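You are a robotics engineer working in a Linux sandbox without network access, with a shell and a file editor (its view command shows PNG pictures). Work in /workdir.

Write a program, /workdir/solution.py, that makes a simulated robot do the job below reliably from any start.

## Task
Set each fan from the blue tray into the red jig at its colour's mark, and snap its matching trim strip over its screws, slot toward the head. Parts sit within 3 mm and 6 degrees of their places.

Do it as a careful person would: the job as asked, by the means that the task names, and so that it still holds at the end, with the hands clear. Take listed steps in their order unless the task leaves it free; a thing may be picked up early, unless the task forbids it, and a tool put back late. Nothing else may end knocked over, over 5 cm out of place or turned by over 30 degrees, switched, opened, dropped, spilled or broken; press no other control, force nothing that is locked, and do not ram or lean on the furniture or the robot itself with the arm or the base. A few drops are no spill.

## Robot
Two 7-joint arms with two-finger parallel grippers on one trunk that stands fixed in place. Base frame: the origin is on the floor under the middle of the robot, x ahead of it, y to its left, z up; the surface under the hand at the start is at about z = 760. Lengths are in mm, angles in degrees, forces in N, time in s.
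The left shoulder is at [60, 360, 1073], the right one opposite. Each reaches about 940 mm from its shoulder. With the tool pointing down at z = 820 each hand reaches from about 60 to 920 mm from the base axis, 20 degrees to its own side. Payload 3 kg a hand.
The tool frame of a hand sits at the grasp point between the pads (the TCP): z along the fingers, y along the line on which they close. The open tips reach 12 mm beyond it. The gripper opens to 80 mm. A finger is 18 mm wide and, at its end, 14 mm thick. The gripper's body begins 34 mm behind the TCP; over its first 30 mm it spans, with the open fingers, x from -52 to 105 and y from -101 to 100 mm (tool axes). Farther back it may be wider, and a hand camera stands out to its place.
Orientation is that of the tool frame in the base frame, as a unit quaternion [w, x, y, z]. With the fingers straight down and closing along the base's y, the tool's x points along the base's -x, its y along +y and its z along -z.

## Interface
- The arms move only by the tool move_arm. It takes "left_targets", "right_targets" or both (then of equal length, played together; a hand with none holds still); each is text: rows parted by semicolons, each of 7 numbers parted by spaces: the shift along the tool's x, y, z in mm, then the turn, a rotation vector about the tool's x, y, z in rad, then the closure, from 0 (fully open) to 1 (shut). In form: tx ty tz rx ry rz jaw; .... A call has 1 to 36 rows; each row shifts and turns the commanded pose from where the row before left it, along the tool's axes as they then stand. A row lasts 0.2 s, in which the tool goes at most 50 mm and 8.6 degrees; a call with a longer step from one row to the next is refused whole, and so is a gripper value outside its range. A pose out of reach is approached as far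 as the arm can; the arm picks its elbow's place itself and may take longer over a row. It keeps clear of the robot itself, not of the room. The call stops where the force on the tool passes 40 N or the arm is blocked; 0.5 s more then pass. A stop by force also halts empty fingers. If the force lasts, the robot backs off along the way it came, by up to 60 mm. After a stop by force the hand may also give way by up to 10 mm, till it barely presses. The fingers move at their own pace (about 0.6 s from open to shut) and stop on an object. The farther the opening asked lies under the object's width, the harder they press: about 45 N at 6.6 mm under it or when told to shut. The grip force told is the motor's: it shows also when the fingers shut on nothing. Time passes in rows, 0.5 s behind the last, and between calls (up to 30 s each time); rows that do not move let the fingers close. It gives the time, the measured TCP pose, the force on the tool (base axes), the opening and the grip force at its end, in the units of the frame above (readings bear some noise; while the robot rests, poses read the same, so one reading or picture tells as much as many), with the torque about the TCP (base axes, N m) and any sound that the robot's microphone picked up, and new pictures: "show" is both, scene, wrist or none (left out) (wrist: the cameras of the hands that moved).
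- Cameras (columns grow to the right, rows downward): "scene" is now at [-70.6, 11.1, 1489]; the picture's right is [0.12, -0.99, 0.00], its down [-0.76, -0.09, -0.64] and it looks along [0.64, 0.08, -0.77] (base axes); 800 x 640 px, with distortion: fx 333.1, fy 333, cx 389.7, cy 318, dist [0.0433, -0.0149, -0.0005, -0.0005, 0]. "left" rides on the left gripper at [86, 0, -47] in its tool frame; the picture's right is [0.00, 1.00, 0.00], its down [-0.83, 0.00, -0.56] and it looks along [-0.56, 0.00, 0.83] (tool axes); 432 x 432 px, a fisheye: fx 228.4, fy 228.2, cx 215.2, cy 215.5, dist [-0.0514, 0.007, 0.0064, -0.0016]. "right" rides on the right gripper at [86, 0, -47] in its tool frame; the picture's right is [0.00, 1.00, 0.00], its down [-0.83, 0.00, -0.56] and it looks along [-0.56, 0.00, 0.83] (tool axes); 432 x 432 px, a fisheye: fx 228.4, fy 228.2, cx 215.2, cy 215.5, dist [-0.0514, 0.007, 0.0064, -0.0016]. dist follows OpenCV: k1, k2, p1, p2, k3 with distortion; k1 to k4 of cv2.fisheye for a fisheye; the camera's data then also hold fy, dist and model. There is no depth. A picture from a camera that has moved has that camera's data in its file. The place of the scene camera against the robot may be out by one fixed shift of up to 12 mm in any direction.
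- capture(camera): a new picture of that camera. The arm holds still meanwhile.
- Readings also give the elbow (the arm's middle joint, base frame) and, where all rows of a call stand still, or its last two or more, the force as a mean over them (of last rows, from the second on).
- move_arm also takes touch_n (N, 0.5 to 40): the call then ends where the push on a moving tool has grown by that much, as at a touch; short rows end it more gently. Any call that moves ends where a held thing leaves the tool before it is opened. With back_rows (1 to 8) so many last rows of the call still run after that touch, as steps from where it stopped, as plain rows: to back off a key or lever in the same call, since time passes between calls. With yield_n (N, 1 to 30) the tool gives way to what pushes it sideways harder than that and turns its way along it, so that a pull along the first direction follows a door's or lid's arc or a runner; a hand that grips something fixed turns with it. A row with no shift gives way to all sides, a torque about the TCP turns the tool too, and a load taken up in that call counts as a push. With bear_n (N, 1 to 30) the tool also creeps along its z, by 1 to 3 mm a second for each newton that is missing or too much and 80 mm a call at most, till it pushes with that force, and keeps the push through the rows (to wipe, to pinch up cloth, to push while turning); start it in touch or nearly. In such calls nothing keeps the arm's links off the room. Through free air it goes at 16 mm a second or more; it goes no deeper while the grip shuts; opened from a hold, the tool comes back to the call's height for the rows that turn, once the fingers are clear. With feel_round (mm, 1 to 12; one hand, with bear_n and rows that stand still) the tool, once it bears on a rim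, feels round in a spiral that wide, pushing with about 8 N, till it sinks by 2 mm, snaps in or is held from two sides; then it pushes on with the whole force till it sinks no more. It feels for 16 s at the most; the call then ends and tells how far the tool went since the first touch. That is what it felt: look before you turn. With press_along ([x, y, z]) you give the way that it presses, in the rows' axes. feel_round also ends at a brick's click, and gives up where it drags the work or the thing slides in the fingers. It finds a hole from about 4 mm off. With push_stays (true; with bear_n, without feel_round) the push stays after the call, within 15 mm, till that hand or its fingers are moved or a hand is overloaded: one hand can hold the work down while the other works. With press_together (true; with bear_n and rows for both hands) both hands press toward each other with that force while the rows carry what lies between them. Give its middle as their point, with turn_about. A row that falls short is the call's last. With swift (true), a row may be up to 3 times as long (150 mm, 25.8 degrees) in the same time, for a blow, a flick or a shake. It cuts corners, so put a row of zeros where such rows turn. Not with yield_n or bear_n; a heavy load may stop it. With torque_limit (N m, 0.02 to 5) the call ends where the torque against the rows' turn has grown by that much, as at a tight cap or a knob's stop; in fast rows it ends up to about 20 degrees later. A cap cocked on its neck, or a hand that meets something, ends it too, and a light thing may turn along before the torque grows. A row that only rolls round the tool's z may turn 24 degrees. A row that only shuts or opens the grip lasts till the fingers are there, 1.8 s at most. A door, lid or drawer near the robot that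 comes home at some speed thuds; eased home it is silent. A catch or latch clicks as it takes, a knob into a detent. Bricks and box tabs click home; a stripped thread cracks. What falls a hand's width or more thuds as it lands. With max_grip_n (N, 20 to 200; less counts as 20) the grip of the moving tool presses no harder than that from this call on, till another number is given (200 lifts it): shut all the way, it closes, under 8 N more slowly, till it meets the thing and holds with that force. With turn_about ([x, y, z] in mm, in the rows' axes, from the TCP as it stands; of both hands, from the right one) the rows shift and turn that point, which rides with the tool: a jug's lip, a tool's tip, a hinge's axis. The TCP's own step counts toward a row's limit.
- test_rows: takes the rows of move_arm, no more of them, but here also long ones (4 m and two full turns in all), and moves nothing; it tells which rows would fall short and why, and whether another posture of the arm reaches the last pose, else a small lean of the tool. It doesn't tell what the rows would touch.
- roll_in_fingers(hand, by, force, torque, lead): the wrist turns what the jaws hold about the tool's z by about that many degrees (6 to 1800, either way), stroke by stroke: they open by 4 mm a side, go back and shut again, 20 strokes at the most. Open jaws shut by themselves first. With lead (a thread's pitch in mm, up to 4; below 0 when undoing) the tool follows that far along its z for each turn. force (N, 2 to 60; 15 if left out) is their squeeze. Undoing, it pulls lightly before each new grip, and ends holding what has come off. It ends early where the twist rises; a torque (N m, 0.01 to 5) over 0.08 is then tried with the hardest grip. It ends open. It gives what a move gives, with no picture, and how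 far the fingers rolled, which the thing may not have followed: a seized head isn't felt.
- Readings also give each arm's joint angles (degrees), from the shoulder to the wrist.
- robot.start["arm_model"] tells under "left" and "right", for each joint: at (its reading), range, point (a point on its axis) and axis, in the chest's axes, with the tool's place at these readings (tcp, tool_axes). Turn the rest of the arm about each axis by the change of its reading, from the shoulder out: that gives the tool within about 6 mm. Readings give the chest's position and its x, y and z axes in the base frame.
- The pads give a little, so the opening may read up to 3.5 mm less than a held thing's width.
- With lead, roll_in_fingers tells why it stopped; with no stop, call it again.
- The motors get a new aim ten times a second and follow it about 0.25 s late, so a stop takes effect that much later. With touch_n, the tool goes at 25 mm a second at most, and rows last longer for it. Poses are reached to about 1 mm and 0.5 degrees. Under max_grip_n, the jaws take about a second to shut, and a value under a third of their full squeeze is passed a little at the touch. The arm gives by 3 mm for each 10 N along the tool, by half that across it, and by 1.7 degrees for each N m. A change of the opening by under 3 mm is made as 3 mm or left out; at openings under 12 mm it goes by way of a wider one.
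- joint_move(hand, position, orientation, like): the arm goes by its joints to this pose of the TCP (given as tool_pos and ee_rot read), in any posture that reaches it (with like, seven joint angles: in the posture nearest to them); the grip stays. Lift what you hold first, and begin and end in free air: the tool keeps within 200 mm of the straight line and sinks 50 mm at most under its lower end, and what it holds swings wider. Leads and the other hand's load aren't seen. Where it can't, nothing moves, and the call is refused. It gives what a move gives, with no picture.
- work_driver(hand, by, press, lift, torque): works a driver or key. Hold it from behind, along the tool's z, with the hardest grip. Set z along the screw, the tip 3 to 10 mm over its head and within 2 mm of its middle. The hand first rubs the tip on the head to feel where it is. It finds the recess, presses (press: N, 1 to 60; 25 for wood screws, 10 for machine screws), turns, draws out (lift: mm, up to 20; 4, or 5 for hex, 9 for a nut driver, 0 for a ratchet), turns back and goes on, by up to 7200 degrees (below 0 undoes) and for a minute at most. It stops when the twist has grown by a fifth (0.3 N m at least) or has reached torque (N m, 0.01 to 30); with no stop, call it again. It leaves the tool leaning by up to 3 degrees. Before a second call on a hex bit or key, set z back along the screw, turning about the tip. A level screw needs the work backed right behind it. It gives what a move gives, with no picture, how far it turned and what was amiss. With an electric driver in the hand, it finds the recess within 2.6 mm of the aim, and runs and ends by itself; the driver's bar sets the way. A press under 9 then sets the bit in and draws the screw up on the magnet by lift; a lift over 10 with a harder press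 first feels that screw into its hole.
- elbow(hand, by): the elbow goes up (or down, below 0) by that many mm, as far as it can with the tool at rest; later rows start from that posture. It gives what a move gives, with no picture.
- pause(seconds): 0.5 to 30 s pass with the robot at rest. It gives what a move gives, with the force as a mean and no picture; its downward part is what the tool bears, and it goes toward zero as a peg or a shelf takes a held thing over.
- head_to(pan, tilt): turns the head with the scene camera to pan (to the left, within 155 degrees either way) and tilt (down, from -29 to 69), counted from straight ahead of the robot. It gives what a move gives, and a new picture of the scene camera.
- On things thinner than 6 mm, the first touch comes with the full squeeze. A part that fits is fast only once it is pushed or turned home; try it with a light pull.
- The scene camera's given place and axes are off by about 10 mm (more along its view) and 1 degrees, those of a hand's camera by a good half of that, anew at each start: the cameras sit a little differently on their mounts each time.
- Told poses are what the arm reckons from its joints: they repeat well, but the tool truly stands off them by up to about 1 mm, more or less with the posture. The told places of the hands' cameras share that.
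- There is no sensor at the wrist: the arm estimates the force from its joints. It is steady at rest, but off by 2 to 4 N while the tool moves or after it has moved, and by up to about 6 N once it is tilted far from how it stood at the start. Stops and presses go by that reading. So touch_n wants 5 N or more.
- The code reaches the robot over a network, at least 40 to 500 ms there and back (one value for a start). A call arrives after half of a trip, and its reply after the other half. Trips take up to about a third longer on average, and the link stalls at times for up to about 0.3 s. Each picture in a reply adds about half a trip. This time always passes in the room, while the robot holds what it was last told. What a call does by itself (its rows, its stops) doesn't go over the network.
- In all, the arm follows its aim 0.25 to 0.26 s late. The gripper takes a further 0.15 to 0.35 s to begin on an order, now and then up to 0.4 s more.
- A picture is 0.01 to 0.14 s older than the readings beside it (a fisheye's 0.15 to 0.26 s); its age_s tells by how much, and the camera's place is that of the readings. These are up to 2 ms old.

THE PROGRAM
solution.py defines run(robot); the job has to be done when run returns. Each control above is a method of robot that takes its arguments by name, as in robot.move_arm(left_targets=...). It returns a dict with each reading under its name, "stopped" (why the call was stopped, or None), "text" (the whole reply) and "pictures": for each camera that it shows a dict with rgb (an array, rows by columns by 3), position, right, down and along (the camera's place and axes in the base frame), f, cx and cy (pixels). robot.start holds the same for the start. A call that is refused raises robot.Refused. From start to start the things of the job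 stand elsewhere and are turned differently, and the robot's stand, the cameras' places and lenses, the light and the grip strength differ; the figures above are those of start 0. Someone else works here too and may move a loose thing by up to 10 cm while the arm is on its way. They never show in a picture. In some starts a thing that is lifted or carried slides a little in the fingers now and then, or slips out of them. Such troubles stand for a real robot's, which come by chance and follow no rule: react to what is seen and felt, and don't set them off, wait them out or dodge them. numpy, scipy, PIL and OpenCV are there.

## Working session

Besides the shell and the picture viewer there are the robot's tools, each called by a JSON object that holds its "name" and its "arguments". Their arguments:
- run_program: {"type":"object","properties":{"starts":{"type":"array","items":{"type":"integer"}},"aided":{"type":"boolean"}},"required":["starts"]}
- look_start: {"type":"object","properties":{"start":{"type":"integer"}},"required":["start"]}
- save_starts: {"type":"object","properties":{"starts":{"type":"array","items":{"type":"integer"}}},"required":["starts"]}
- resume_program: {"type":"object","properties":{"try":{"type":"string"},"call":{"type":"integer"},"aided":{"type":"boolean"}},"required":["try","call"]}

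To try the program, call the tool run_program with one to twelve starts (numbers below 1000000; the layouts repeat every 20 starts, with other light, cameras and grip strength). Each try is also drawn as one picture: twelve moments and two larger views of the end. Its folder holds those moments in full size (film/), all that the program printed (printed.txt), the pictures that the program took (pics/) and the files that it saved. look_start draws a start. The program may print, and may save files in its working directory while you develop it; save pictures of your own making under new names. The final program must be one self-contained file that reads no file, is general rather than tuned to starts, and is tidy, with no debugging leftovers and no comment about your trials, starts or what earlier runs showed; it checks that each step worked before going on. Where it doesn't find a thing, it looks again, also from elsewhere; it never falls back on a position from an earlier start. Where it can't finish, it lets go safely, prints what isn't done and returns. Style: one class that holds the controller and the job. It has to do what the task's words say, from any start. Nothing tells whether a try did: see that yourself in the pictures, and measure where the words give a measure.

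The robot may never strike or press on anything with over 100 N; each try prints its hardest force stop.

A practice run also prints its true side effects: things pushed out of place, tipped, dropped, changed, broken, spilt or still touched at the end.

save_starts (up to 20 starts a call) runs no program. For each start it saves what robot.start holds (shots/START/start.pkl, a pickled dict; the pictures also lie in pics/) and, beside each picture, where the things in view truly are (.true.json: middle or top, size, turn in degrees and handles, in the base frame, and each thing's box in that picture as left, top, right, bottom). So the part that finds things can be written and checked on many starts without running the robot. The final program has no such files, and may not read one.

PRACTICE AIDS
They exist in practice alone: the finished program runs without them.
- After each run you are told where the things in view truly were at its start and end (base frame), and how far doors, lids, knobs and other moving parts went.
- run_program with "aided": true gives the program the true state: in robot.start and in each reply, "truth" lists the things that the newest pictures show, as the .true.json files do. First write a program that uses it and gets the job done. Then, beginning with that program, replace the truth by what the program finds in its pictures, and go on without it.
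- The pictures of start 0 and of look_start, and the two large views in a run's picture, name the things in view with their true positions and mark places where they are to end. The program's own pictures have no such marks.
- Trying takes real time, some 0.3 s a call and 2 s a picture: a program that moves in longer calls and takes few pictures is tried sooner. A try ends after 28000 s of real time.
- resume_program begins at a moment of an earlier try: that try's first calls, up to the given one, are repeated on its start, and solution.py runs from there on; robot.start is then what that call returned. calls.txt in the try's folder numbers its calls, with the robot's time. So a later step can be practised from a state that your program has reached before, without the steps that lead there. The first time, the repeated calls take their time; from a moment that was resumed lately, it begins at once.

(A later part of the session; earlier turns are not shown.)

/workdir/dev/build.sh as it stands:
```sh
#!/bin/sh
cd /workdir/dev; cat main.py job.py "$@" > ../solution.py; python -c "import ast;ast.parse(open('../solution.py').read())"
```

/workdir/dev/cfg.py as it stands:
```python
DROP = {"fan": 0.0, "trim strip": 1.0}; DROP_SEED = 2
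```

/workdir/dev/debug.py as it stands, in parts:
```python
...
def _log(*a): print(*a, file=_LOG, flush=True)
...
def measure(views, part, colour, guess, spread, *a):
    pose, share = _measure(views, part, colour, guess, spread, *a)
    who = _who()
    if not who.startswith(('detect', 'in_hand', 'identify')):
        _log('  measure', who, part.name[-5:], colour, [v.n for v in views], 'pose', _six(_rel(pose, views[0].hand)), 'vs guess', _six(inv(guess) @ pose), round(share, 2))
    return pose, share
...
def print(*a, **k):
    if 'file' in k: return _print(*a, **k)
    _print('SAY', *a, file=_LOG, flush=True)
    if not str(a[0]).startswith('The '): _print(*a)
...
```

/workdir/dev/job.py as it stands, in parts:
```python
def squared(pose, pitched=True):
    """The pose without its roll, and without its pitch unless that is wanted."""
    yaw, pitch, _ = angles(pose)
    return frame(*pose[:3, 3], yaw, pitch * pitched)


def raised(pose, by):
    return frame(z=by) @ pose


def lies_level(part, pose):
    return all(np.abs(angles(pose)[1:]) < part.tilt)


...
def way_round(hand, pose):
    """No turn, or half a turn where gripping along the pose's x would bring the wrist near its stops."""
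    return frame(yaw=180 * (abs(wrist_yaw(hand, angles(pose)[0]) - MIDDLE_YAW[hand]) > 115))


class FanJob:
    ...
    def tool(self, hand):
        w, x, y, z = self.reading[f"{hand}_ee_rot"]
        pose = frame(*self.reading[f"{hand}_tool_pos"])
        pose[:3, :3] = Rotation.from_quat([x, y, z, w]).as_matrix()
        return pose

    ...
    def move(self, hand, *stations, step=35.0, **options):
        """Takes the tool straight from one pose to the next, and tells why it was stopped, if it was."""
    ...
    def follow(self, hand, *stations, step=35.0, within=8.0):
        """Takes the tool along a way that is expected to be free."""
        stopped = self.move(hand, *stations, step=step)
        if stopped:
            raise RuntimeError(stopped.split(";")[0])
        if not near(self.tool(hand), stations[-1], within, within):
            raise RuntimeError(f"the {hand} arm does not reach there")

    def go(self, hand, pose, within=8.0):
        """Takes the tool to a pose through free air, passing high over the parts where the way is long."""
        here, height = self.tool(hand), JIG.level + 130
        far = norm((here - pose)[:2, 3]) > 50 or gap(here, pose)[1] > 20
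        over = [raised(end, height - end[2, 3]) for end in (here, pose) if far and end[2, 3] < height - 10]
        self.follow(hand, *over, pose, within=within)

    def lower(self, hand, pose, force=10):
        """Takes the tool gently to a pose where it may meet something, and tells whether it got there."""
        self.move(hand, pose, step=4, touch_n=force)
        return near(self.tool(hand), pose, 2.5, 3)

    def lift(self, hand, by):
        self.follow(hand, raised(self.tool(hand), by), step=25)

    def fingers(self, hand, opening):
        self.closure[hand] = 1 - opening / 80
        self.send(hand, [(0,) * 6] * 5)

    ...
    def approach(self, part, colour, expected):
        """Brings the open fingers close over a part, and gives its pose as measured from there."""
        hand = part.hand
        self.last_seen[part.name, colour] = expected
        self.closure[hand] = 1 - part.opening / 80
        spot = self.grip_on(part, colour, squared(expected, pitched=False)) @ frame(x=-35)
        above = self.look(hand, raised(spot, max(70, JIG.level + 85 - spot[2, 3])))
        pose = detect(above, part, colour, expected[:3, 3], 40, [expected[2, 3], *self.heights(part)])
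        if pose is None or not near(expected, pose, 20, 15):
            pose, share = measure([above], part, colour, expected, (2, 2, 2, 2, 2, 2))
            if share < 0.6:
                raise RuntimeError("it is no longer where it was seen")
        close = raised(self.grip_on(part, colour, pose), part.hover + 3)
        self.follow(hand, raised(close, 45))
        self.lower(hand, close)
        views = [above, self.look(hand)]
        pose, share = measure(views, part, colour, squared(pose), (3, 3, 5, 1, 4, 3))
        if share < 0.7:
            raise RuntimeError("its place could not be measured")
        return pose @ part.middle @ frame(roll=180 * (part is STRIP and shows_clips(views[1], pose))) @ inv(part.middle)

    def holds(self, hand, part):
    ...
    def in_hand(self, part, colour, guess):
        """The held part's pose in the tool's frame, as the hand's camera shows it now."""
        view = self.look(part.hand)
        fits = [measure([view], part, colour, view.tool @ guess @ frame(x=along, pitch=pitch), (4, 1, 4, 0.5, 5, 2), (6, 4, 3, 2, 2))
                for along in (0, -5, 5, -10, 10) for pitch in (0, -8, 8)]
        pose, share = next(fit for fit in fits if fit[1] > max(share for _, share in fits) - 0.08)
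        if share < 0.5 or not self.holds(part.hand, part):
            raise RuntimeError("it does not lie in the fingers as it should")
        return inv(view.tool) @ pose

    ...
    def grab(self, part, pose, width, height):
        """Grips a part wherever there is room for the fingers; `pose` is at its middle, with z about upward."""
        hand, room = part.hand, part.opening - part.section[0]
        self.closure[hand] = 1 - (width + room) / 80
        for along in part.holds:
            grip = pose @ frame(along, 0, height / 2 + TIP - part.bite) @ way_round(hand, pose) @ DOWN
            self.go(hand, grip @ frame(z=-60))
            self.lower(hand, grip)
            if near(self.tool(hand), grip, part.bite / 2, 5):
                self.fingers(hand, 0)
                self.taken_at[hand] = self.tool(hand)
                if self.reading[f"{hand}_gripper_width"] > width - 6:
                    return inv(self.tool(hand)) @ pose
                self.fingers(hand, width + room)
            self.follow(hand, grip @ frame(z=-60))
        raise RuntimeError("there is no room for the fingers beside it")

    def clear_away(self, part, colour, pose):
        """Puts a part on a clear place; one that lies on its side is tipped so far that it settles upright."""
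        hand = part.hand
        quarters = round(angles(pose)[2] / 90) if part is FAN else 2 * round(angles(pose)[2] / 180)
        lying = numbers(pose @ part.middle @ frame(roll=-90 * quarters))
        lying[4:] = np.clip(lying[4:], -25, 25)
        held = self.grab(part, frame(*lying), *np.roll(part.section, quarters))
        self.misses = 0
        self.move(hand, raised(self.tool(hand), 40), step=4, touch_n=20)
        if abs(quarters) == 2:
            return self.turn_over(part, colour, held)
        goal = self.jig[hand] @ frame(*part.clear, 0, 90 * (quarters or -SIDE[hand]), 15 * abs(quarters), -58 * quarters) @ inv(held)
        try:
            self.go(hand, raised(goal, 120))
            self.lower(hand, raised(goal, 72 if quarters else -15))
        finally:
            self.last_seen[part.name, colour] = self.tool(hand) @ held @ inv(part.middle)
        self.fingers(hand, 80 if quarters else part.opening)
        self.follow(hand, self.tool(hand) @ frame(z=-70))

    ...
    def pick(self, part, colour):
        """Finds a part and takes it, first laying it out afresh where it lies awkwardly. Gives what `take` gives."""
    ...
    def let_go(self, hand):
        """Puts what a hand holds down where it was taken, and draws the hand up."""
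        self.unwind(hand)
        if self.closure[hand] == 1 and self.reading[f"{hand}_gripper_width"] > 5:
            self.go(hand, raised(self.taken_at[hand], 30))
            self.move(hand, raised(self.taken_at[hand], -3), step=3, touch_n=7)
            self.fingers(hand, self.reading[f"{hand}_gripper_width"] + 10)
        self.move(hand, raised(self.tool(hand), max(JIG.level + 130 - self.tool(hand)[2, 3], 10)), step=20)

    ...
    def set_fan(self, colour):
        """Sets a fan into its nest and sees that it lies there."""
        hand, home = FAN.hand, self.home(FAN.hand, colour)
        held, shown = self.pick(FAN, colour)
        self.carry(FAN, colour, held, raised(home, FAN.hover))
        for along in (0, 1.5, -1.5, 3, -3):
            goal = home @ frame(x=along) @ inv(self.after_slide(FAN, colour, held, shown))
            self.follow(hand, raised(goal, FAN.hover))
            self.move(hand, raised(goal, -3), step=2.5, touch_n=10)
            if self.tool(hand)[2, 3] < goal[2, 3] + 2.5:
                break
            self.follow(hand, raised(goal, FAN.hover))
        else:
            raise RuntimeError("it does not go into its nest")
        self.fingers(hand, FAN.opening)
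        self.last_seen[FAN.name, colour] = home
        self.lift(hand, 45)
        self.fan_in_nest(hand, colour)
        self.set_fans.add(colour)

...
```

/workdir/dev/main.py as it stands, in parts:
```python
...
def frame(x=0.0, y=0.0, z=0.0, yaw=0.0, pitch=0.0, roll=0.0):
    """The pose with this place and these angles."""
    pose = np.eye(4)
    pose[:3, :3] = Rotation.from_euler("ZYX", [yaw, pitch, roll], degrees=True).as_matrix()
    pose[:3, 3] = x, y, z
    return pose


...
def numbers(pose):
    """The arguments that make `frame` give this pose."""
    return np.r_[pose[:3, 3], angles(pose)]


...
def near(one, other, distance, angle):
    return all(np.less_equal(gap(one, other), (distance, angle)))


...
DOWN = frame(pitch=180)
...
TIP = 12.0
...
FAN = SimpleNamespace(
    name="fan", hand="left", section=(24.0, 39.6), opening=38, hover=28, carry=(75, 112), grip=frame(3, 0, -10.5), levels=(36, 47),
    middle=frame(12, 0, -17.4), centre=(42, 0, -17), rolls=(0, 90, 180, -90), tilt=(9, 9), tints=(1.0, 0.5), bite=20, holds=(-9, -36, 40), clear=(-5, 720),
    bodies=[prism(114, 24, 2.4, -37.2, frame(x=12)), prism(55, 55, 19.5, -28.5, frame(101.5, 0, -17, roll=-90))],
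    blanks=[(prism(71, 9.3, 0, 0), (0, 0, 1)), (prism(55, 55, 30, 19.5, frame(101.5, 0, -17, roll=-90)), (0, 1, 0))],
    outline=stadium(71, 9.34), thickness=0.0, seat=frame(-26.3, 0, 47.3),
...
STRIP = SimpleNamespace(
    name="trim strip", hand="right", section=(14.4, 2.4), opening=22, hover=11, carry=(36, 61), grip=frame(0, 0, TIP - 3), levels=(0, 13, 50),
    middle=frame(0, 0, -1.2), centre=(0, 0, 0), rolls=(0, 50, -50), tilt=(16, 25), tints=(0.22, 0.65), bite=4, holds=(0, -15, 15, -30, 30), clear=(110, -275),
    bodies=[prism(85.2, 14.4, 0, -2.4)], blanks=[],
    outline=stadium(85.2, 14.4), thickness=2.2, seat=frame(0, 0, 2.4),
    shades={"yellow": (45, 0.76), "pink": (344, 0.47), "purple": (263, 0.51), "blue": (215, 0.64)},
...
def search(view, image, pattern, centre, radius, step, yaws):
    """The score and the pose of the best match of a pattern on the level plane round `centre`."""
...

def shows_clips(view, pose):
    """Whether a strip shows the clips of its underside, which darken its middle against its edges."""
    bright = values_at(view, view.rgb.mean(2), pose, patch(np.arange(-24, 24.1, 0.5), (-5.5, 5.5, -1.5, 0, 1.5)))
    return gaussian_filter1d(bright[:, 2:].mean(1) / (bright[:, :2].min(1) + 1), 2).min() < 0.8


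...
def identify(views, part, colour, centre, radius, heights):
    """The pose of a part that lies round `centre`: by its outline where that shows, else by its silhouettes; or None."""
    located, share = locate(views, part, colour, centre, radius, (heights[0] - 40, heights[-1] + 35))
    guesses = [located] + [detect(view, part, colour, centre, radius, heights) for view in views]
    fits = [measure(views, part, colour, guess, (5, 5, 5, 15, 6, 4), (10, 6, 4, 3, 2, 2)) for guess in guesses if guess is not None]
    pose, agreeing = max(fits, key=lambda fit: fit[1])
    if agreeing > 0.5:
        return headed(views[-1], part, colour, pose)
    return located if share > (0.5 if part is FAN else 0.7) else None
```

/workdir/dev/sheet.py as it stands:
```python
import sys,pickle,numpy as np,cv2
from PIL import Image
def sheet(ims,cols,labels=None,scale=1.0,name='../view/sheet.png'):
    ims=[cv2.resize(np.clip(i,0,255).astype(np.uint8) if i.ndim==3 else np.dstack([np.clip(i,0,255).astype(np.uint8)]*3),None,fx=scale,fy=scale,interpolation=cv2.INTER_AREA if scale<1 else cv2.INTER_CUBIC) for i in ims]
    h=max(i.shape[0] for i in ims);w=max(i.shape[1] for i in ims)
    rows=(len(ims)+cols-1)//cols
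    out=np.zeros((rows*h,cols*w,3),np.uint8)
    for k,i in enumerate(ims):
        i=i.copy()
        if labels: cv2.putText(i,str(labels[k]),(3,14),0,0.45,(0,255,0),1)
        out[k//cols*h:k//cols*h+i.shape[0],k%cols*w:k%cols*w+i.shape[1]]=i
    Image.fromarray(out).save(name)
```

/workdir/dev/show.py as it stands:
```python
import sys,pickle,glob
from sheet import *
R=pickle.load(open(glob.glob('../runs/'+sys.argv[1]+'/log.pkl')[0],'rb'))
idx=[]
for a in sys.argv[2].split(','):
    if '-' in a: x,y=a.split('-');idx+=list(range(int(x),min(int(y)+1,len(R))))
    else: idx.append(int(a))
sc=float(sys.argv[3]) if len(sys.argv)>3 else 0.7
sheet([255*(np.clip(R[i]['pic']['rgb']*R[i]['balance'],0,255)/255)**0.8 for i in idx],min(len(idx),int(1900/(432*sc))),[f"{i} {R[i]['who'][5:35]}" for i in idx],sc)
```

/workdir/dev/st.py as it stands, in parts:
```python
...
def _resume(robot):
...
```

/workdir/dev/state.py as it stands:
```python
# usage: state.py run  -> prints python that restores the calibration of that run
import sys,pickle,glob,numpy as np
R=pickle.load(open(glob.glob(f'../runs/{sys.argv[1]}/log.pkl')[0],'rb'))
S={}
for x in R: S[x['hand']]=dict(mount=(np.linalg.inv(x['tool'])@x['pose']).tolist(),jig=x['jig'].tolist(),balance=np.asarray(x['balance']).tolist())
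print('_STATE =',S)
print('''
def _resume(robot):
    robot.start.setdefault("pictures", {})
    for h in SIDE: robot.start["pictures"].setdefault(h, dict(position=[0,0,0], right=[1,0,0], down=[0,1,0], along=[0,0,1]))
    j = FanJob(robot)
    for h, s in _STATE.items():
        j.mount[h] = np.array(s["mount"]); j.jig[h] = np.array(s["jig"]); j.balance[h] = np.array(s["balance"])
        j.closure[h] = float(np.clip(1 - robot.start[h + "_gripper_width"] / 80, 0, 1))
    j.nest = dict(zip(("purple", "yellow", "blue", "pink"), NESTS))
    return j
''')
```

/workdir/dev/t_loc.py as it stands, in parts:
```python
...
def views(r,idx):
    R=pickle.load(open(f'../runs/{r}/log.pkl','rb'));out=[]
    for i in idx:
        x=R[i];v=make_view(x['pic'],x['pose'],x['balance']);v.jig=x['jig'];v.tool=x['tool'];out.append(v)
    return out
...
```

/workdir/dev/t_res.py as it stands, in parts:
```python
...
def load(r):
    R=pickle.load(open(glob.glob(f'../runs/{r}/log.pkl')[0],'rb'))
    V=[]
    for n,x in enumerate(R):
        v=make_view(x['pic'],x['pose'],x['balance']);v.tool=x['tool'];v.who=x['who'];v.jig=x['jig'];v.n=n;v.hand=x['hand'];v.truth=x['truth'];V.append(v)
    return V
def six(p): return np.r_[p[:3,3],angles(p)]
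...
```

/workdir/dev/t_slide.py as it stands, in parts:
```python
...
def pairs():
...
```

```bash
cd /workdir/dev; cat > t_y3.py <<'E'
from t_slide import *
rng=np.random.default_rng(0)
def wide(view,part,colour,guess,reaches,alongs,pitches,margin):
    fits = [measure([view], part, colour, view.tool @ guess @ frame(x=along, pitch=pitch), (4, 1, 4, 0.5, 5, 2), reaches)
                for along in alongs for pitch in pitches]
    pose, share = next(fit for fit in fits if fit[1] >= max(share for _, share in fits) - margin)
    return inv(view.tool)@pose,share
V={'old':((6,4,3,2,2),(0,-5,5,-10,10),(0,-8,8),0.08),'max':((6,4,3,2,2),(0,-5,5,-10,10),(0,-8,8),0),'fine':((4,3,2,2),(0,-4,4,-8,8),(0,-4,4,-8,8,-12,12),0)}
res={k:[] for k in V};tm={k:0 for k in V}
for r,part,c,held,a,b,d6 in pairs():
    if part is not FAN or (r=='016_start46' and 104<b.n<300): continue
    p,s0=measure([a],part,c,a.tool@held,(0.7,1,0.7,0.5,0.7,1),(4,3,2,2))
    shown=inv(a.tool)@p
    if s0-measure([b],part,c,b.tool@shown,(0.1,)*6,(2,2))[1]>0.1: continue
    guess=shown@frame(rng.uniform(-5,5),0,rng.uniform(-1,6),0,rng.uniform(-10,5))
    for k,v in V.items():
        t=time.time();q,s=wide(b,part,c,guess,*v);tm[k]+=time.time()-t;res[k].append([*six(inv(shown)@q)[[0,2,4]],s])
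for k,v in res.items():
    v=np.array(v);bad=(np.abs(v[:,0])>1.5)|(np.abs(v[:,2])>3)
    print(k,len(v),'bad',bad.sum(),'shares of bad',np.sort(v[bad,3]),'good min',np.percentile(v[~bad,3],[0,10]),round(tm[k]/len(v),2))
E
python t_y3.py
```

```text
old 85 bad 28 shares of bad [0.81 0.82 0.83 0.83 0.85 0.86 0.88 0.88 0.88 0.89 0.9  0.9  0.9  0.92 0.93 0.93 0.93 0.93 0.93 0.94 0.94 0.94 0.94 0.94 0.94 0.96 0.97 0.99] good min [0.89 0.99] 0.18
max 85 bad 19 shares of bad [0.85 0.85 0.85 0.85 0.86 0.88 0.9  0.9  0.92 0.92 0.92 0.92 0.93 0.93 0.93 0.94 0.96 0.97 0.99] good min [0.96 0.99] 0.18
fine 85 bad 12 shares of bad [0.81 0.83 0.85 0.9  0.92 0.92 0.93 0.93 0.96 0.97 0.99 1.  ] good min [0.97 1.  ] 0.37
```

```bash
cd /workdir/dev; python - <<'E'
import pickle,numpy as np
from sheet import sheet
ims=[];lab=[]
for r,idx in (('017_start58',(76,77,78)),('017_start56',(113,114,115)),('017_start56',(163,166)),('017_start56',(45,48))):
    R=pickle.load(open(f'../runs/{r}/log.pkl','rb'))
    for i in idx:
        x=R[i];ims.append((255*(np.clip(x['pic']['rgb']*x['balance'],0,255)/255)**0.8)[40:330,90:340]);lab.append(f'{r[-2:]} {i}')
sheet(ims,5,lab,1.5)
E
```

```text
(no output)
```

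View /workdir/view/sheet.png

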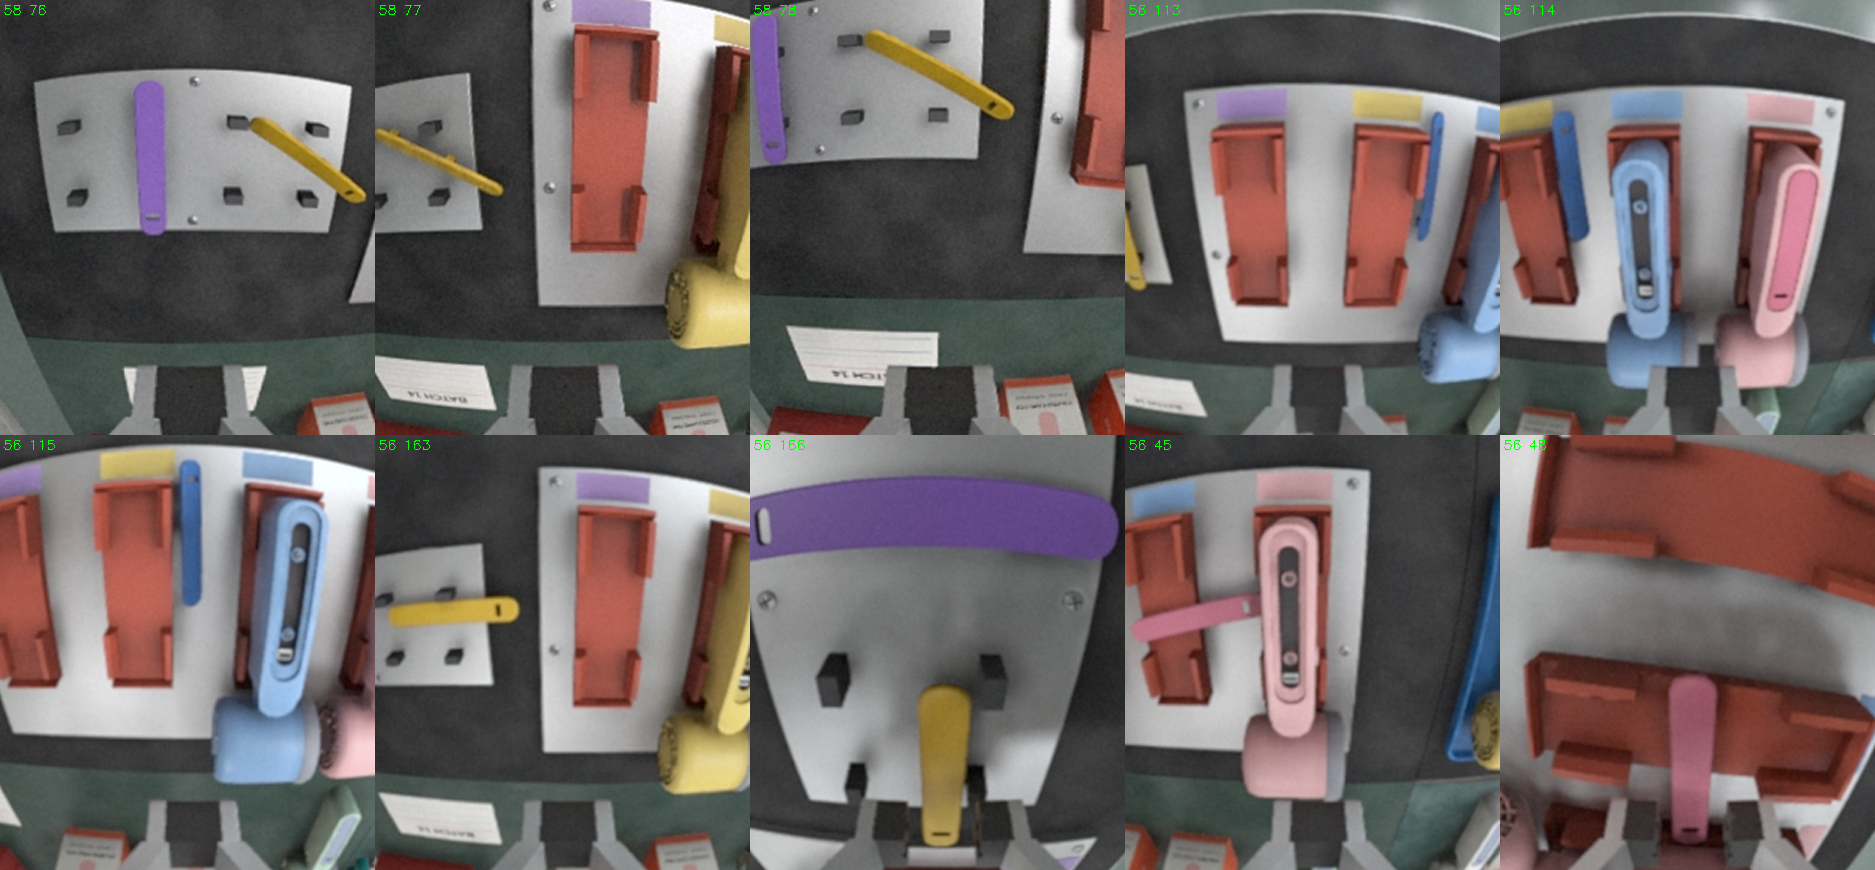

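```bash
cd /workdir/dev; cp job.py job_v3.py; cp main.py main_v3.py; python - <<'E'
s=open('job.py').read()
def rep(a,b):
    global s
    assert s.count(a)==1,(s.count(a),a)
    s=s.replace(a,b)
rep('''        stopped = self.move(hand, *stations, step=step)
        if stopped:
            raise RuntimeError(stopped.split(";")[0])
        if not near(self.tool(hand), stations[-1], within, within):
            raise RuntimeError(f"the {hand} arm does not reach there")
''','''        for way in (stations, stations[-1:]):
            stopped = self.move(hand, *way, step=step)
            if stopped:
                raise RuntimeError(stopped.split(";")[0])
            if near(self.tool(hand), stations[-1], within, within):
                return
        raise RuntimeError(f"the {hand} arm does not reach there")
''')
rep('''        fits = [measure([view], part, colour, view.tool @ guess @ frame(x=along, pitch=pitch), (4, 1, 4, 0.5, 5, 2), (6, 4, 3, 2, 2))
                for along in (0, -5, 5, -10, 10) for pitch in (0, -8, 8)]
        pose, share = next(fit for fit in fits if fit[1] > max(share for _, share in fits) - 0.08)
''','''        expected = view.tool @ guess
        pose, share = measure([view], part, colour, expected, (0.7, 1, 0.7, 0.5, 0.7, 1), (3, 2, 2))
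        slid = [measure([view], part, colour, expected @ frame(x=along, pitch=pitch), (4, 1, 4, 0.5, 5, 2), (4, 3, 2, 2))
                for along in range(-8, 9, 4) for pitch in range(-12, 13, 4) if share < 0.9]
        pose, share = max([(pose, share)] + [fit for fit in slid if fit[1] > share + 0.1], key=lambda fit: fit[1])
''')
rep('''        return pose @ part.middle @ frame(roll=180 * (part is STRIP and shows_clips(views[1], pose))) @ inv(part.middle)
''','''        return rolled(part, pose, 180 * (part is STRIP and shows_clips(views[1], pose)))
''')
rep('''        """Grips a part wherever there is room for the fingers; `pose` is at its middle, with z about upward."""
''','''        """Grips a part wherever there is room for the fingers, and gives `pose`, its middle with z about upward, in the tool's frame."""
''')
rep('''            grip = pose @ frame(along, 0, height / 2 + TIP - part.bite) @ way_round(hand, pose) @ DOWN
''','''            grip = leaning(pose @ frame(along, 0, height / 2 - part.bite) @ way_round(hand, pose), part.lean)
''')
rep('''            self.follow(hand, grip @ frame(z=-60))
        raise RuntimeError("there is no room for the fingers beside it")
''','''            self.follow(hand, grip @ frame(z=-60))
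        return None

    def nudge(self, pose):
        """With the shut fingertips, rocks a strip level and draws it out from between the nests."""
        hand, flat = STRIP.hand, squared(pose, pitched=False)
        inside = inv(self.jig[hand]) @ flat
        room = min(30, (inside[0, 3] + 72) / max(abs(inside[0, 0]), 0.01)) if abs(inside[1, 3]) < 150 else 0
        spot = flat @ frame(x=-8, yaw=90)
        touch = leaning(spot @ way_round(hand, spot), STRIP.lean)
        self.closure[hand] = 1.0
        self.go(hand, raised(touch, 50))
        self.lower(hand, raised(touch, -12), 7)
        rocked = frame(*flat[:3, 1] * 12 * pose[2, 1]) @ self.tool(hand)
        drawn = frame(*flat[:3, 0] * -np.sign(inside[:2, 0].sum()) * max(room, 0)) @ rocked
        self.move(hand, rocked, drawn, step=1.2, bear_n=8)
        self.lift(hand, 50)
''')
rep('''        lying = numbers(pose @ part.middle @ frame(roll=-90 * quarters))
        lying[4:] = np.clip(lying[4:], -25, 25)
        held = self.grab(part, frame(*lying), *np.roll(part.section, quarters))
        self.misses = 0
''','''        lying = numbers(pose @ part.middle @ frame(roll=-90 * quarters))
        if part is STRIP and abs(lying[5]) > part.tilt[1]:
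            return self.nudge(pose)
        lying[4:] = np.clip(lying[4:], -25, 25) * (1, part is FAN)
        held = self.grab(part, frame(*lying), *np.roll(part.section, quarters))
        if held is None:
            if part is FAN:
                raise RuntimeError("there is no room for the fingers beside it")
            return self.nudge(pose)
        self.misses = 0
''')
rep('''def lies_level(''','''def leaning(tips, by):
    """The tool's pose with its fingertips at `tips`, leaning toward the robot so that its body clears the fans' heads."""
    place = frame(*tips[:3, 3])
    return place @ frame(pitch=-by) @ inv(place) @ tips @ frame(z=TIP) @ DOWN


def lies_level(''')
rep('''        for along in (0, 1.5, -1.5, 3, -3):''','''        for along in (0, 1.5, -1.5):''')
open('job.py','w').write(s)
s=open('main.py').read()
rep('''bite=20,''','''bite=20, lean=0,''')
rep('''bite=4,''','''bite=4, lean=6,''')
rep('''def shows_clips(''','''def rolled(part, pose, by):
    """A part's pose, rolled about its length."""
    return pose @ part.middle @ frame(roll=by) @ inv(part.middle)


def shows_clips(''')
rep('''    guesses = [located] +''','''    located = rolled(part, located, 180 * (part is STRIP and located[2, 2] < 0))
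    guesses = [located] +''')
open('main.py','w').write(s)
E
grep -n "SAY The blue trim strip: practice" -A3 ../runs/017_start56/log.txt | cut -c1-120; grep -n "SAY The yellow trim strip: stopped" -A3 ../runs/017_start58/log.txt | cut -c1-120; head -5 ../runs/017_start58/calls.txt | cut -c1-200
```

```text
436:SAY The blue trim strip: practice drop.
437-#335 t=907.8 r let_go [-22.   36.  130.1] F=[0.9, 1.3, -0.6] w=0.0 err [ 0.4  0.1  0.4 -0.   0.   0. ]   q=[32, 36, 
438-#336 t=910.1 r  [  4.2 -31.6 190.2] F=[-0.3, 1.0, -0.7] w=0.0 err [-0.3  0.1  0.3 -0.1 -0.  -0.1]   q=[33, 27, 2, 98
439-#337 picture 110 look_down<find<pick<fit_strip
274:SAY The yellow trim strip: stopped in row 6 (right hand): the held thing left the tool.
275-#207 t=459.7 r let_go [ -10.2 -209.2  130.5] F=[-0.5, -0.3, -0.1] w=0.0 err [-0.5  0.2  0.9 -0.2 -0.  -0.1]   q=[16,
276-#208 t=461.3 r  [  15.5 -278.5  189.5] F=[-0.2, -1.1, 0.7] w=0.0 err [ 0.3  0.4 -0.2  0.2  0.   0. ]   q=[10, -5, -1
277-#209 picture 73 look_down<find<pick<fit_strip
1 2.3 s move_arm
2 4.7 s move_arm
3 5.8 s pause
4 5.9 s capture
5 8.7 s move_arm
```

```bash
cd /workdir/dev; grep -n " 907.8 s" ../runs/017_start56/calls.txt; grep -n " 459.7 s" ../runs/017_start58/calls.txt; cat > exp_strip.py <<'E'
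def run(robot):
    j = _resume(robot); j.set_fans = set(SET); hand = 'right'; rng = np.random.default_rng(SEED)
    j.last_seen[STRIP.name, COLOUR] = j.jig[hand] @ frame(*FIRST)
    try:
        for n in range(COUNT):
            got = None; t0 = j.reading['time_s']; j.misses = 0
            for k in range(4):
                try:
                    got = j.pick(STRIP, COLOUR); break
                except RuntimeError as e:
                    print('The strip', e); j.let_go(hand)
            print('pick', n, 'ok' if got else 'FAILED', 'tries', k + 1, 'time', round(j.reading['time_s'] - t0))
            if not got: break
            held = got[0]; y = j.nest[COLOUR]; kind = KINDS[n % len(KINDS)]
            spot = {'gap': (rng.uniform(-40, -5), y + rng.choice([-1, 1]) * rng.uniform(12, 25), 62, rng.uniform(0, 25)),
                    'holder': (-10, rng.choice([-209, -253]) + rng.uniform(-3, 3), 36, rng.uniform(35, 80)),
                    'near': (-16, y - rng.uniform(20, 50), 61, 90 + rng.uniform(-10, 10))}[kind]
            goal = j.jig[hand] @ frame(*spot[:3], spot[3] + 180 * (held[0, 0] > 0)) @ inv(held)
            j.lift(hand, 25); j.go(hand, goal); j.fingers(hand, 30)
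            _log('DROP', kind, np.round(spot), 'next picture', len(_REC))
            j.last_seen[STRIP.name, COLOUR] = j.tool(hand) @ held
            j.lift(hand, 60)
    finally: _pk.dump(_REC, open('log.pkl', 'wb'))
E
python state.py 017_start56 > st.py; echo 'SET=["pink","blue"];COLOUR="blue";FIRST=(-48,-9,6,180);COUNT=10;SEED=1;KINDS=["gap","holder","near"]' > cfg.py; ./build.sh debug.py cfg.py st.py exp_strip.py
```

```text
451:451 907.8 s move_arm
285:285 459.7 s move_arm
```

{"name": "resume_program", "arguments": {"try": "017_start56", "call": 451, "aided": true}}

```text
start 56: the program crashed; ended at 952 s after 22 calls; force stops 1, the hardest at 40 N; side effects: none; picture: runs/018_start56/film.png
truly, at the start (base frame, mm): pink tray fan middle [600.0, 400.0, 789.0], turned 1.0 degrees; blue tray fan middle [598.0, 548.0, 789.0], turned 1.0 degrees; yellow tray fan middle [602.0, 326.0, 789.0], turned 1.0 degrees; purple tray fan middle [599.0, 474.0, 789.0], turned 1.0 degrees; pink trim strip middle [595.0, -203.0, 777.0], turned 0.0 degrees; blue trim strip middle [595.0, -291.0, 777.0], turned 0.0 degrees; yellow trim strip middle [595.0, -159.0, 777.0], turned 0.0 degrees; purple trim strip middle [595.0, -247.0, 777.0], turned 0.0 degrees; carton flap middle [877.0, -60.0, 950.0], turned to -0.0 degrees (shut 0.0, open 150.0); fan tray middle [601.0, 437.0, 767.0], turned -89.0 degrees; batch card middle [820.0, -220.0, 760.0], turned -90.0 degrees; fan carton middle [880.0, -60.0, 855.0], turned -90.0 degrees; trim strip middle [815.0, 365.0, 801.0], turned 0.0 degrees; fan carton middle [880.0, 50.0, 855.0], turned -90.0 degrees; carton flap middle [932.0, 50.0, 979.0], turned to 125.0 degrees (shut 0.0, open 150.0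); finished hand fan middle [826.0, 365.0, 783.0], turned 0.0 degrees
truly, at the end (base frame, mm): pink tray fan middle [619.0, 163.0, 797.0], turned 0.0 degrees; blue tray fan middle [619.0, 88.0, 797.0], turned 0.0 degrees; yellow tray fan middle [602.0, 326.0, 789.0], turned 1.0 degrees; purple tray fan middle [599.0, 474.0, 789.0], turned 1.0 degrees; pink trim strip middle [578.0, 164.0, 813.0], turned 0.0 degrees; blue trim strip middle [543.0, 46.0, 771.0], turned 178.0 degrees; yellow trim strip middle [595.0, -159.0, 777.0], turned 0.0 degrees; purple trim strip middle [595.0, -247.0, 777.0], turned 0.0 degrees; fan tray middle [601.0, 437.0, 767.0], turned -89.0 degrees; trim strip middle [815.0, 190.0, 801.0], turned 0.0 degrees; finished hand fan middle [826.0, 190.0, 783.0], turned 0.0 degrees; fan carton middle [880.0, 50.0, 855.0], turned -90.0 degrees; top pedestal drawer middle [713.0, -50.0, 503.0], slid to 0.0 (shut 0.0, open 455.0); fan carton middle [880.0, -60.0, 855.0], turned -90.0 degrees; batch card middle [820.0, -220.0, 760.0], turned -90.0 degrees; carton flap middle [877.0, -60.0, 950.0], turned to -0.0 degrees (shut 0.0, open 150.0)
truly, parts that move: carton flap turns from 0 (shut) to 150 (open) degrees: -0 at the start, -0 to -0 on the way, -0 at the end; carton flap turns from 0 (shut) to 150 (open) degrees: 125 at the start, 125 to 125 on the way, 125 at the end; fan head turns from 0 (shut) to 80 (open) degrees: 0 at the start, 0 to 0 on the way, 0 at the end; carton flap turns from 0 (shut) to 150 (open) degrees: -0 at the start, -0 to 125 on the way, -0 at the end; top pedestal drawer slides from 0 (shut) to 455 (open) mm: 0 at the start, 0 to 0 on the way, 0 at the end; fan impeller turns from 0 (shut) to 360 (open) degrees: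 0 at the start, 0 to 0 on the way, 0 at the end; fan head turns from 0 (shut) to 80 (open) degrees: 0 at the start, 0 to 0 on the way, 0 at the end; fan head turns from 0 (shut) to 80 (open) degrees: 0 at the start, 0 to 0 on the way, 0 at the end
Traceback (most recent call last):
  File "solution.py", line 1041, in run
    got = j.pick(STRIP, COLOUR); break
  File "solution.py", line 790, in pick
    self.clear_away(part, colour, pose)
    ~~~~~~~~~~~~~~~^^^^^^^^^^^^^^^^^^^^
  File "solution.py", line 734, in clear_away
    return self.nudge(pose)
           ~~~~~~~~~~^^^^^^
  File "solution.py", line 726, in nudge
    self.lift(hand, 50)
    ~~~~~~~~~^^^^^^^^^^
  File "solution.py", line 497, in lift
    self.follow(hand, raised(self.tool(hand), by), step=25)
    ~~~~~~~~~~~^^^^^^^^^^^^^^^^^^^^^^^^^^^^^^^^^^^^^^^^^^^^
  File "solution.py", line 479, in follow
    raise RuntimeError(stopped.split(";")[0])
RuntimeError: stopped in row 3 (right hand): the force on the tool passed its limit at 40 N (the readings are from after the stop)

During handling of the above exception, another exception occurred:

Traceback (most recent call last):
  File "solution.py", line 1043, in run
    print('The strip', e); j.let_go(hand)
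                           ~~~~~~~~^^^^^^
  File "solution.py", line 828, in let_go
    self.go(hand, raised(self.taken_at[hand], 30))
                         ~~~~~~~~~~~~~^^^^^^
KeyError: 'right'
```

```bash
cd /workdir/runs; tail -12 018_start56/log.txt | cut -c1-330; cd ../dev; python show.py 018_start56 3-5 1.0
```

```text
#8 picture 3 look_down<find<pick
#9 t=927.3 r  [-22.5  60.9 135.6] F=[1.1, 0.4, -1.0] w=0.0 err [ 0.1  0.1  0.5 -0.1 -0.1 -0.1]   q=[38, 38, 5, 89, -4, 53, 44]
#10 picture 4 look_down<find<pick
#11 t=931.2 r  [ 22.9  -9.1 134.8] F=[0.2, 1.3, 0.1] w=0.0 err [ 0.3 -0.  -0.2 -0.1 -0.1  0.3]   q=[32, 36, 4, 92, -3, 52, 37]
#12 picture 5 look_down<find<pick
  locate strip blue [3, 4, 5] round [-47.  -9.  25.] 50 [ -48.16   -8.03    7.44 -179.25   -1.27   70.3 ] 0.73
  identify strip blue [3, 4, 5] round [-47.  -9.  25.] 50 [ -47.33   -8.61    6.27 -178.77    0.47   41.44]
#13 t=939.4 r  [-40.3  -8.8  68.7] F=[1.2, 0.8, 0.2] w=0.0 err [ 0.3 -0.3  0.5  0.2  0.1 -0. ]   q=[23, 35, 16, 109, -23, 35, -37]
#14 t=943.0 r nudge [-40.3  -8.8  25.2] F=[1.0, 0.8, 1.4] w=0.0 err [ 0.3 -0.3 19.   0.2  0.1 -0. ] stopped in row 14 (right hand): the force on the tool changed by as mu  q=[25, 40, 14, 108, -25, 31, -35]
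#15 t=950.0 r nudge<clear_away [-56.5 -10.3  20. ] F=[18.7, 14.2, 10.9] w=0.0 err [ 8.3  6.9 -5.2 -0.2 -0.8  0.8]   q=[26, 38, 14, 111, -26, 27, -32]
#16 t=951.5 r lift [-65.6 -10.1  27. ] F=[1.0, 2.1, -0.4] w=9.8 err [ -9.1   0.2 -43.    0.1   0.2  -0.1] stopped in row 3 (right hand): the force on the tool passed its limit   q=[26, 37, 14, 113, -26, 28, -32]
SAY The strip stopped in row 3 (right hand): the force on the tool passed its limit at 40 N (the readings are from after the stop)
```

View /workdir/runs/018_start56/film.png

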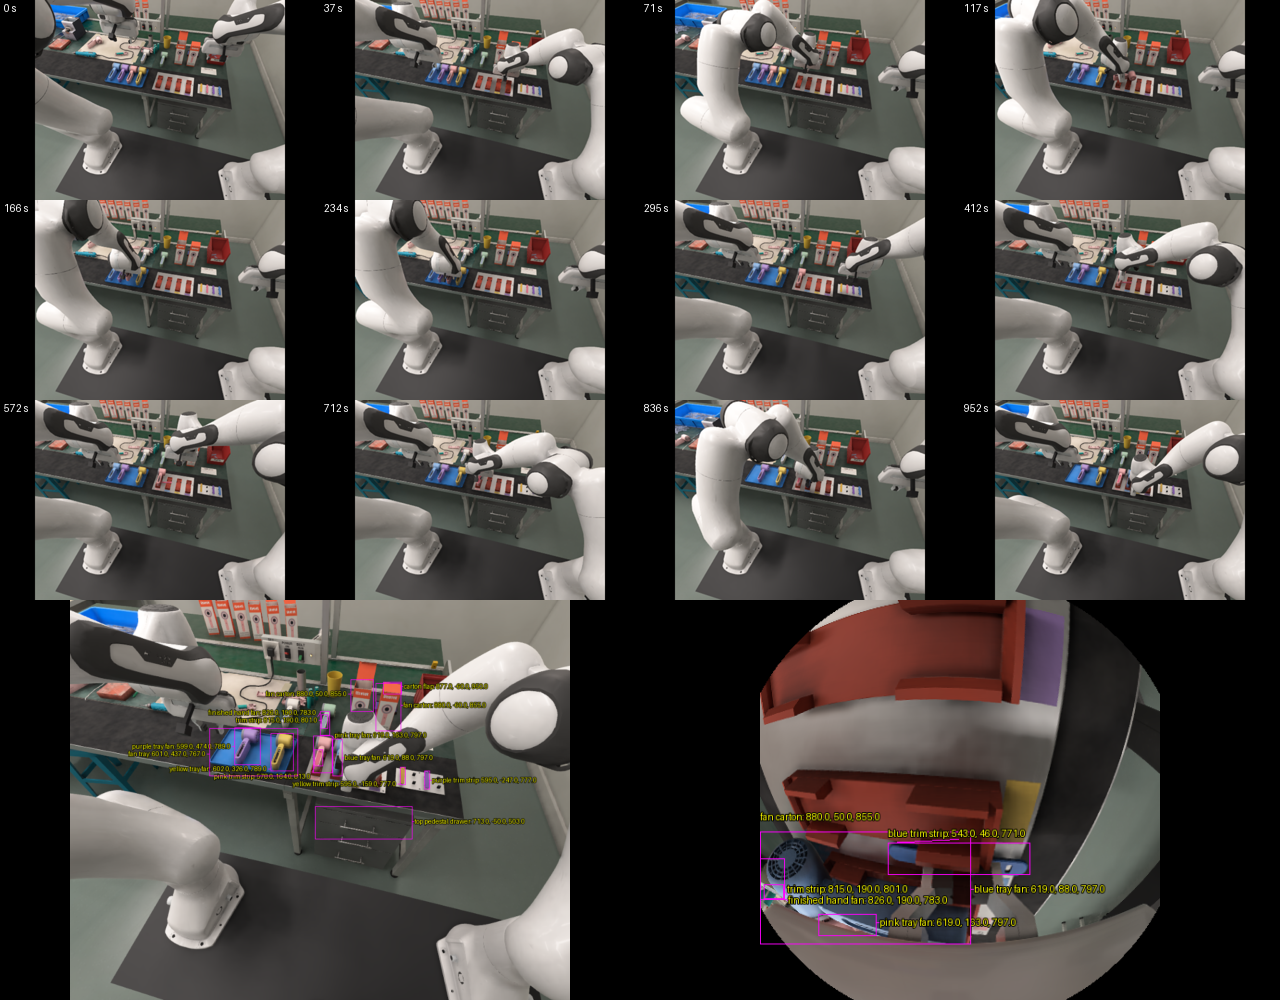

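```bash
cd /workdir/dev; cat > ed.py <<'E'
class Ed:
    def __init__(s,f): s.f=f; s.s=open(f).read()
    def rep(s,a,b):
        assert s.s.count(a)==1,(s.s.count(a),a)
        s.s=s.s.replace(a,b); open(s.f,'w').write(s.s)
    def method(s,name,text):
        import re
        m=re.search(r'^( *)def '+name+r'\(.*?(?=^\n+ {0,4}(def |# |class |[A-Z]+ = )|\Z)',s.s,re.S|re.M)
        s.s=s.s[:m.start()]+text.strip('\n')+'\n'+s.s[m.end():]; open(s.f,'w').write(s.s)
E
python - <<'E'
from ed import *
j=Ed('job.py')
j.method('nudge','''
    def nudge(self, pose):
        """Draws a strip along under the shut fingertips, which presses it level and brings it out from between the nests."""
        hand, jig = STRIP.hand, self.jig[STRIP.hand]
        lying = inv(jig) @ squared(pose, pitched=False)
        way = -np.sign(lying[:2, 0].sum()) if lying[0, 3] > -70 else np.sign(lying[0, 0])
        ends = [lying @ frame(x=way * along, yaw=90) for along in (-14, 14)]
        middle = 76 * round(lying[1, 3] / 76)
        if abs(lying[0, 0]) > 0.8 and abs(lying[1, 3] - middle) < 20 and abs(middle) < 100 and lying[2, 3] < 20:
            for end in ends:
                end[1, 3] = np.clip(end[1, 3], middle - 5, middle + 5)
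        begin, end = (leaning(jig @ end @ way_round(hand, jig @ end), STRIP.lean) for end in ends)
        self.closure[hand] = 1.0
        self.go(hand, raised(begin, 50))
        self.lower(hand, raised(begin, -12), 7)
        self.move(hand, raised(end, (self.tool(hand) - begin)[2, 3]), step=1.5, bear_n=8, touch_n=20)
        self.lift(hand, 50)
''')
j.rep('''        if self.closure[hand] == 1 and self.reading[f"{hand}_gripper_width"] > 5:
            self.go(hand, raised(self.taken_at[hand], 30))
            self.move(hand, raised(self.taken_at[hand], -3), step=3, touch_n=7)
''','''        taken_at = self.taken_at.pop(hand, None)
        if taken_at is not None and self.closure[hand] == 1 and self.reading[f"{hand}_gripper_width"] > 2:
            self.go(hand, raised(taken_at, 30))
            self.move(hand, raised(taken_at, -3), step=3, touch_n=7)
''')
E
./build.sh debug.py cfg.py st.py exp_strip.py; grep -n "def nudge" -A22 job.py | tail -8
```

```text
335-        self.lift(hand, 50)
336-
337-    def clear_away(self, part, colour, pose):
338-        """Puts a part on a clear place; one that lies on its side is tipped so far that it settles upright."""
339-        hand = part.hand
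340-        quarters = round(angles(pose)[2] / 90) if part is FAN else 2 * round(angles(pose)[2] / 180)
341-        lying = numbers(pose @ part.middle @ frame(roll=-90 * quarters))
342-        if part is STRIP and abs(lying[5]) > part.tilt[1]:
```

{"name": "resume_program", "arguments": {"try": "017_start56", "call": 451, "aided": true}}

```text
start 56: the program crashed; ended at 1915 s after 501 calls; force stops 0; side effects: none; picture: runs/019_start56/film.png
truly, at the start (base frame, mm): pink tray fan middle [600.0, 400.0, 789.0], turned 1.0 degrees; blue tray fan middle [598.0, 548.0, 789.0], turned 1.0 degrees; yellow tray fan middle [602.0, 326.0, 789.0], turned 1.0 degrees; purple tray fan middle [599.0, 474.0, 789.0], turned 1.0 degrees; pink trim strip middle [595.0, -203.0, 777.0], turned 0.0 degrees; blue trim strip middle [595.0, -291.0, 777.0], turned 0.0 degrees; yellow trim strip middle [595.0, -159.0, 777.0], turned 0.0 degrees; purple trim strip middle [595.0, -247.0, 777.0], turned 0.0 degrees; carton flap middle [877.0, -60.0, 950.0], turned to -0.0 degrees (shut 0.0, open 150.0); fan tray middle [601.0, 437.0, 767.0], turned -89.0 degrees; batch card middle [820.0, -220.0, 760.0], turned -90.0 degrees; fan carton middle [880.0, -60.0, 855.0], turned -90.0 degrees; trim strip middle [815.0, 365.0, 801.0], turned 0.0 degrees; fan carton middle [880.0, 50.0, 855.0], turned -90.0 degrees; carton flap middle [932.0, 50.0, 979.0], turned to 125.0 degrees (shut 0.0, open 150.0); finished hand fan middle [826.0, 365.0, 783.0], turned 0.0 degrees
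truly, at the end (base frame, mm): pink tray fan middle [619.0, 164.0, 797.0], turned 0.0 degrees; blue tray fan middle [618.0, 88.0, 797.0], turned 0.0 degrees; yellow tray fan middle [602.0, 326.0, 789.0], turned 1.0 degrees; purple tray fan middle [599.0, 474.0, 789.0], turned 1.0 degrees; pink trim strip middle [578.0, 164.0, 813.0], turned 0.0 degrees; blue trim strip middle [600.0, 38.0, 775.0], turned 30.0 degrees; yellow trim strip middle [594.0, -159.0, 777.0], turned 0.0 degrees; purple trim strip middle [595.0, -247.0, 777.0], turned 0.0 degrees; trim strip middle [815.0, 190.0, 801.0], turned 0.0 degrees; finished hand fan middle [826.0, 190.0, 783.0], turned 0.0 degrees; fan carton middle [880.0, 50.0, 855.0], turned -90.0 degrees; carton flap middle [877.0, -60.0, 950.0], turned to -0.0 degrees (shut 0.0, open 150.0); fan tray middle [601.0, 437.0, 767.0], turned -89.0 degrees; fan carton middle [880.0, -60.0, 855.0], turned -90.0 degrees; carton flap middle [932.0, 50.0, 979.0], turned to 125.0 degrees (shut 0.0, open 150.0); fan head middle [914.0, 190.0, 788.0], turned to 0.0 degrees (shut 0.0, open 80.0)
truly, parts that move: carton flap turns from 0 (shut) to 150 (open) degrees: -0 at the start, -0 to -0 on the way, -0 at the end; carton flap turns from 0 (shut) to 150 (open) degrees: 125 at the start, 125 to 125 on the way, 125 at the end; fan head turns from 0 (shut) to 80 (open) degrees: 0 at the start, 0 to 0 on the way, 0 at the end; carton flap turns from 0 (shut) to 150 (open) degrees: -0 at the start, -0 to 125 on the way, -0 at the end; top pedestal drawer slides from 0 (shut) to 455 (open) mm: 0 at the start, 0 to 0 on the way, 0 at the end; fan head turns from 0 (shut) to 80 (open) degrees: 0 at the start, 0 to 0 on the way, 0 at the end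; fan head turns from 0 (shut) to 80 (open) degrees: 0 at the start, 0 to 0 on the way, 0 at the end
pick 0 ok tries 3 time 250
pick 1 ok tries 1 time 212
pick 2 ok tries 1 time 112
pick 3 ok tries 3 time 394
Traceback (most recent call last):
  File "solution.py", line 1054, in run
    j.lift(hand, 25); j.go(hand, goal); j.fingers(hand, 30)
                      ~~~~^^^^^^^^^^^^
  File "solution.py", line 489, in go
    self.follow(hand, *over, pose, within=within)
    ~~~~~~~~~~~^^^^^^^^^^^^^^^^^^^^^^^^^^^^^^^^^^
  File "solution.py", line 479, in follow
    raise RuntimeError(stopped.split(";")[0])
RuntimeError: stopped in row 17 (right hand): the held thing left the tool
```

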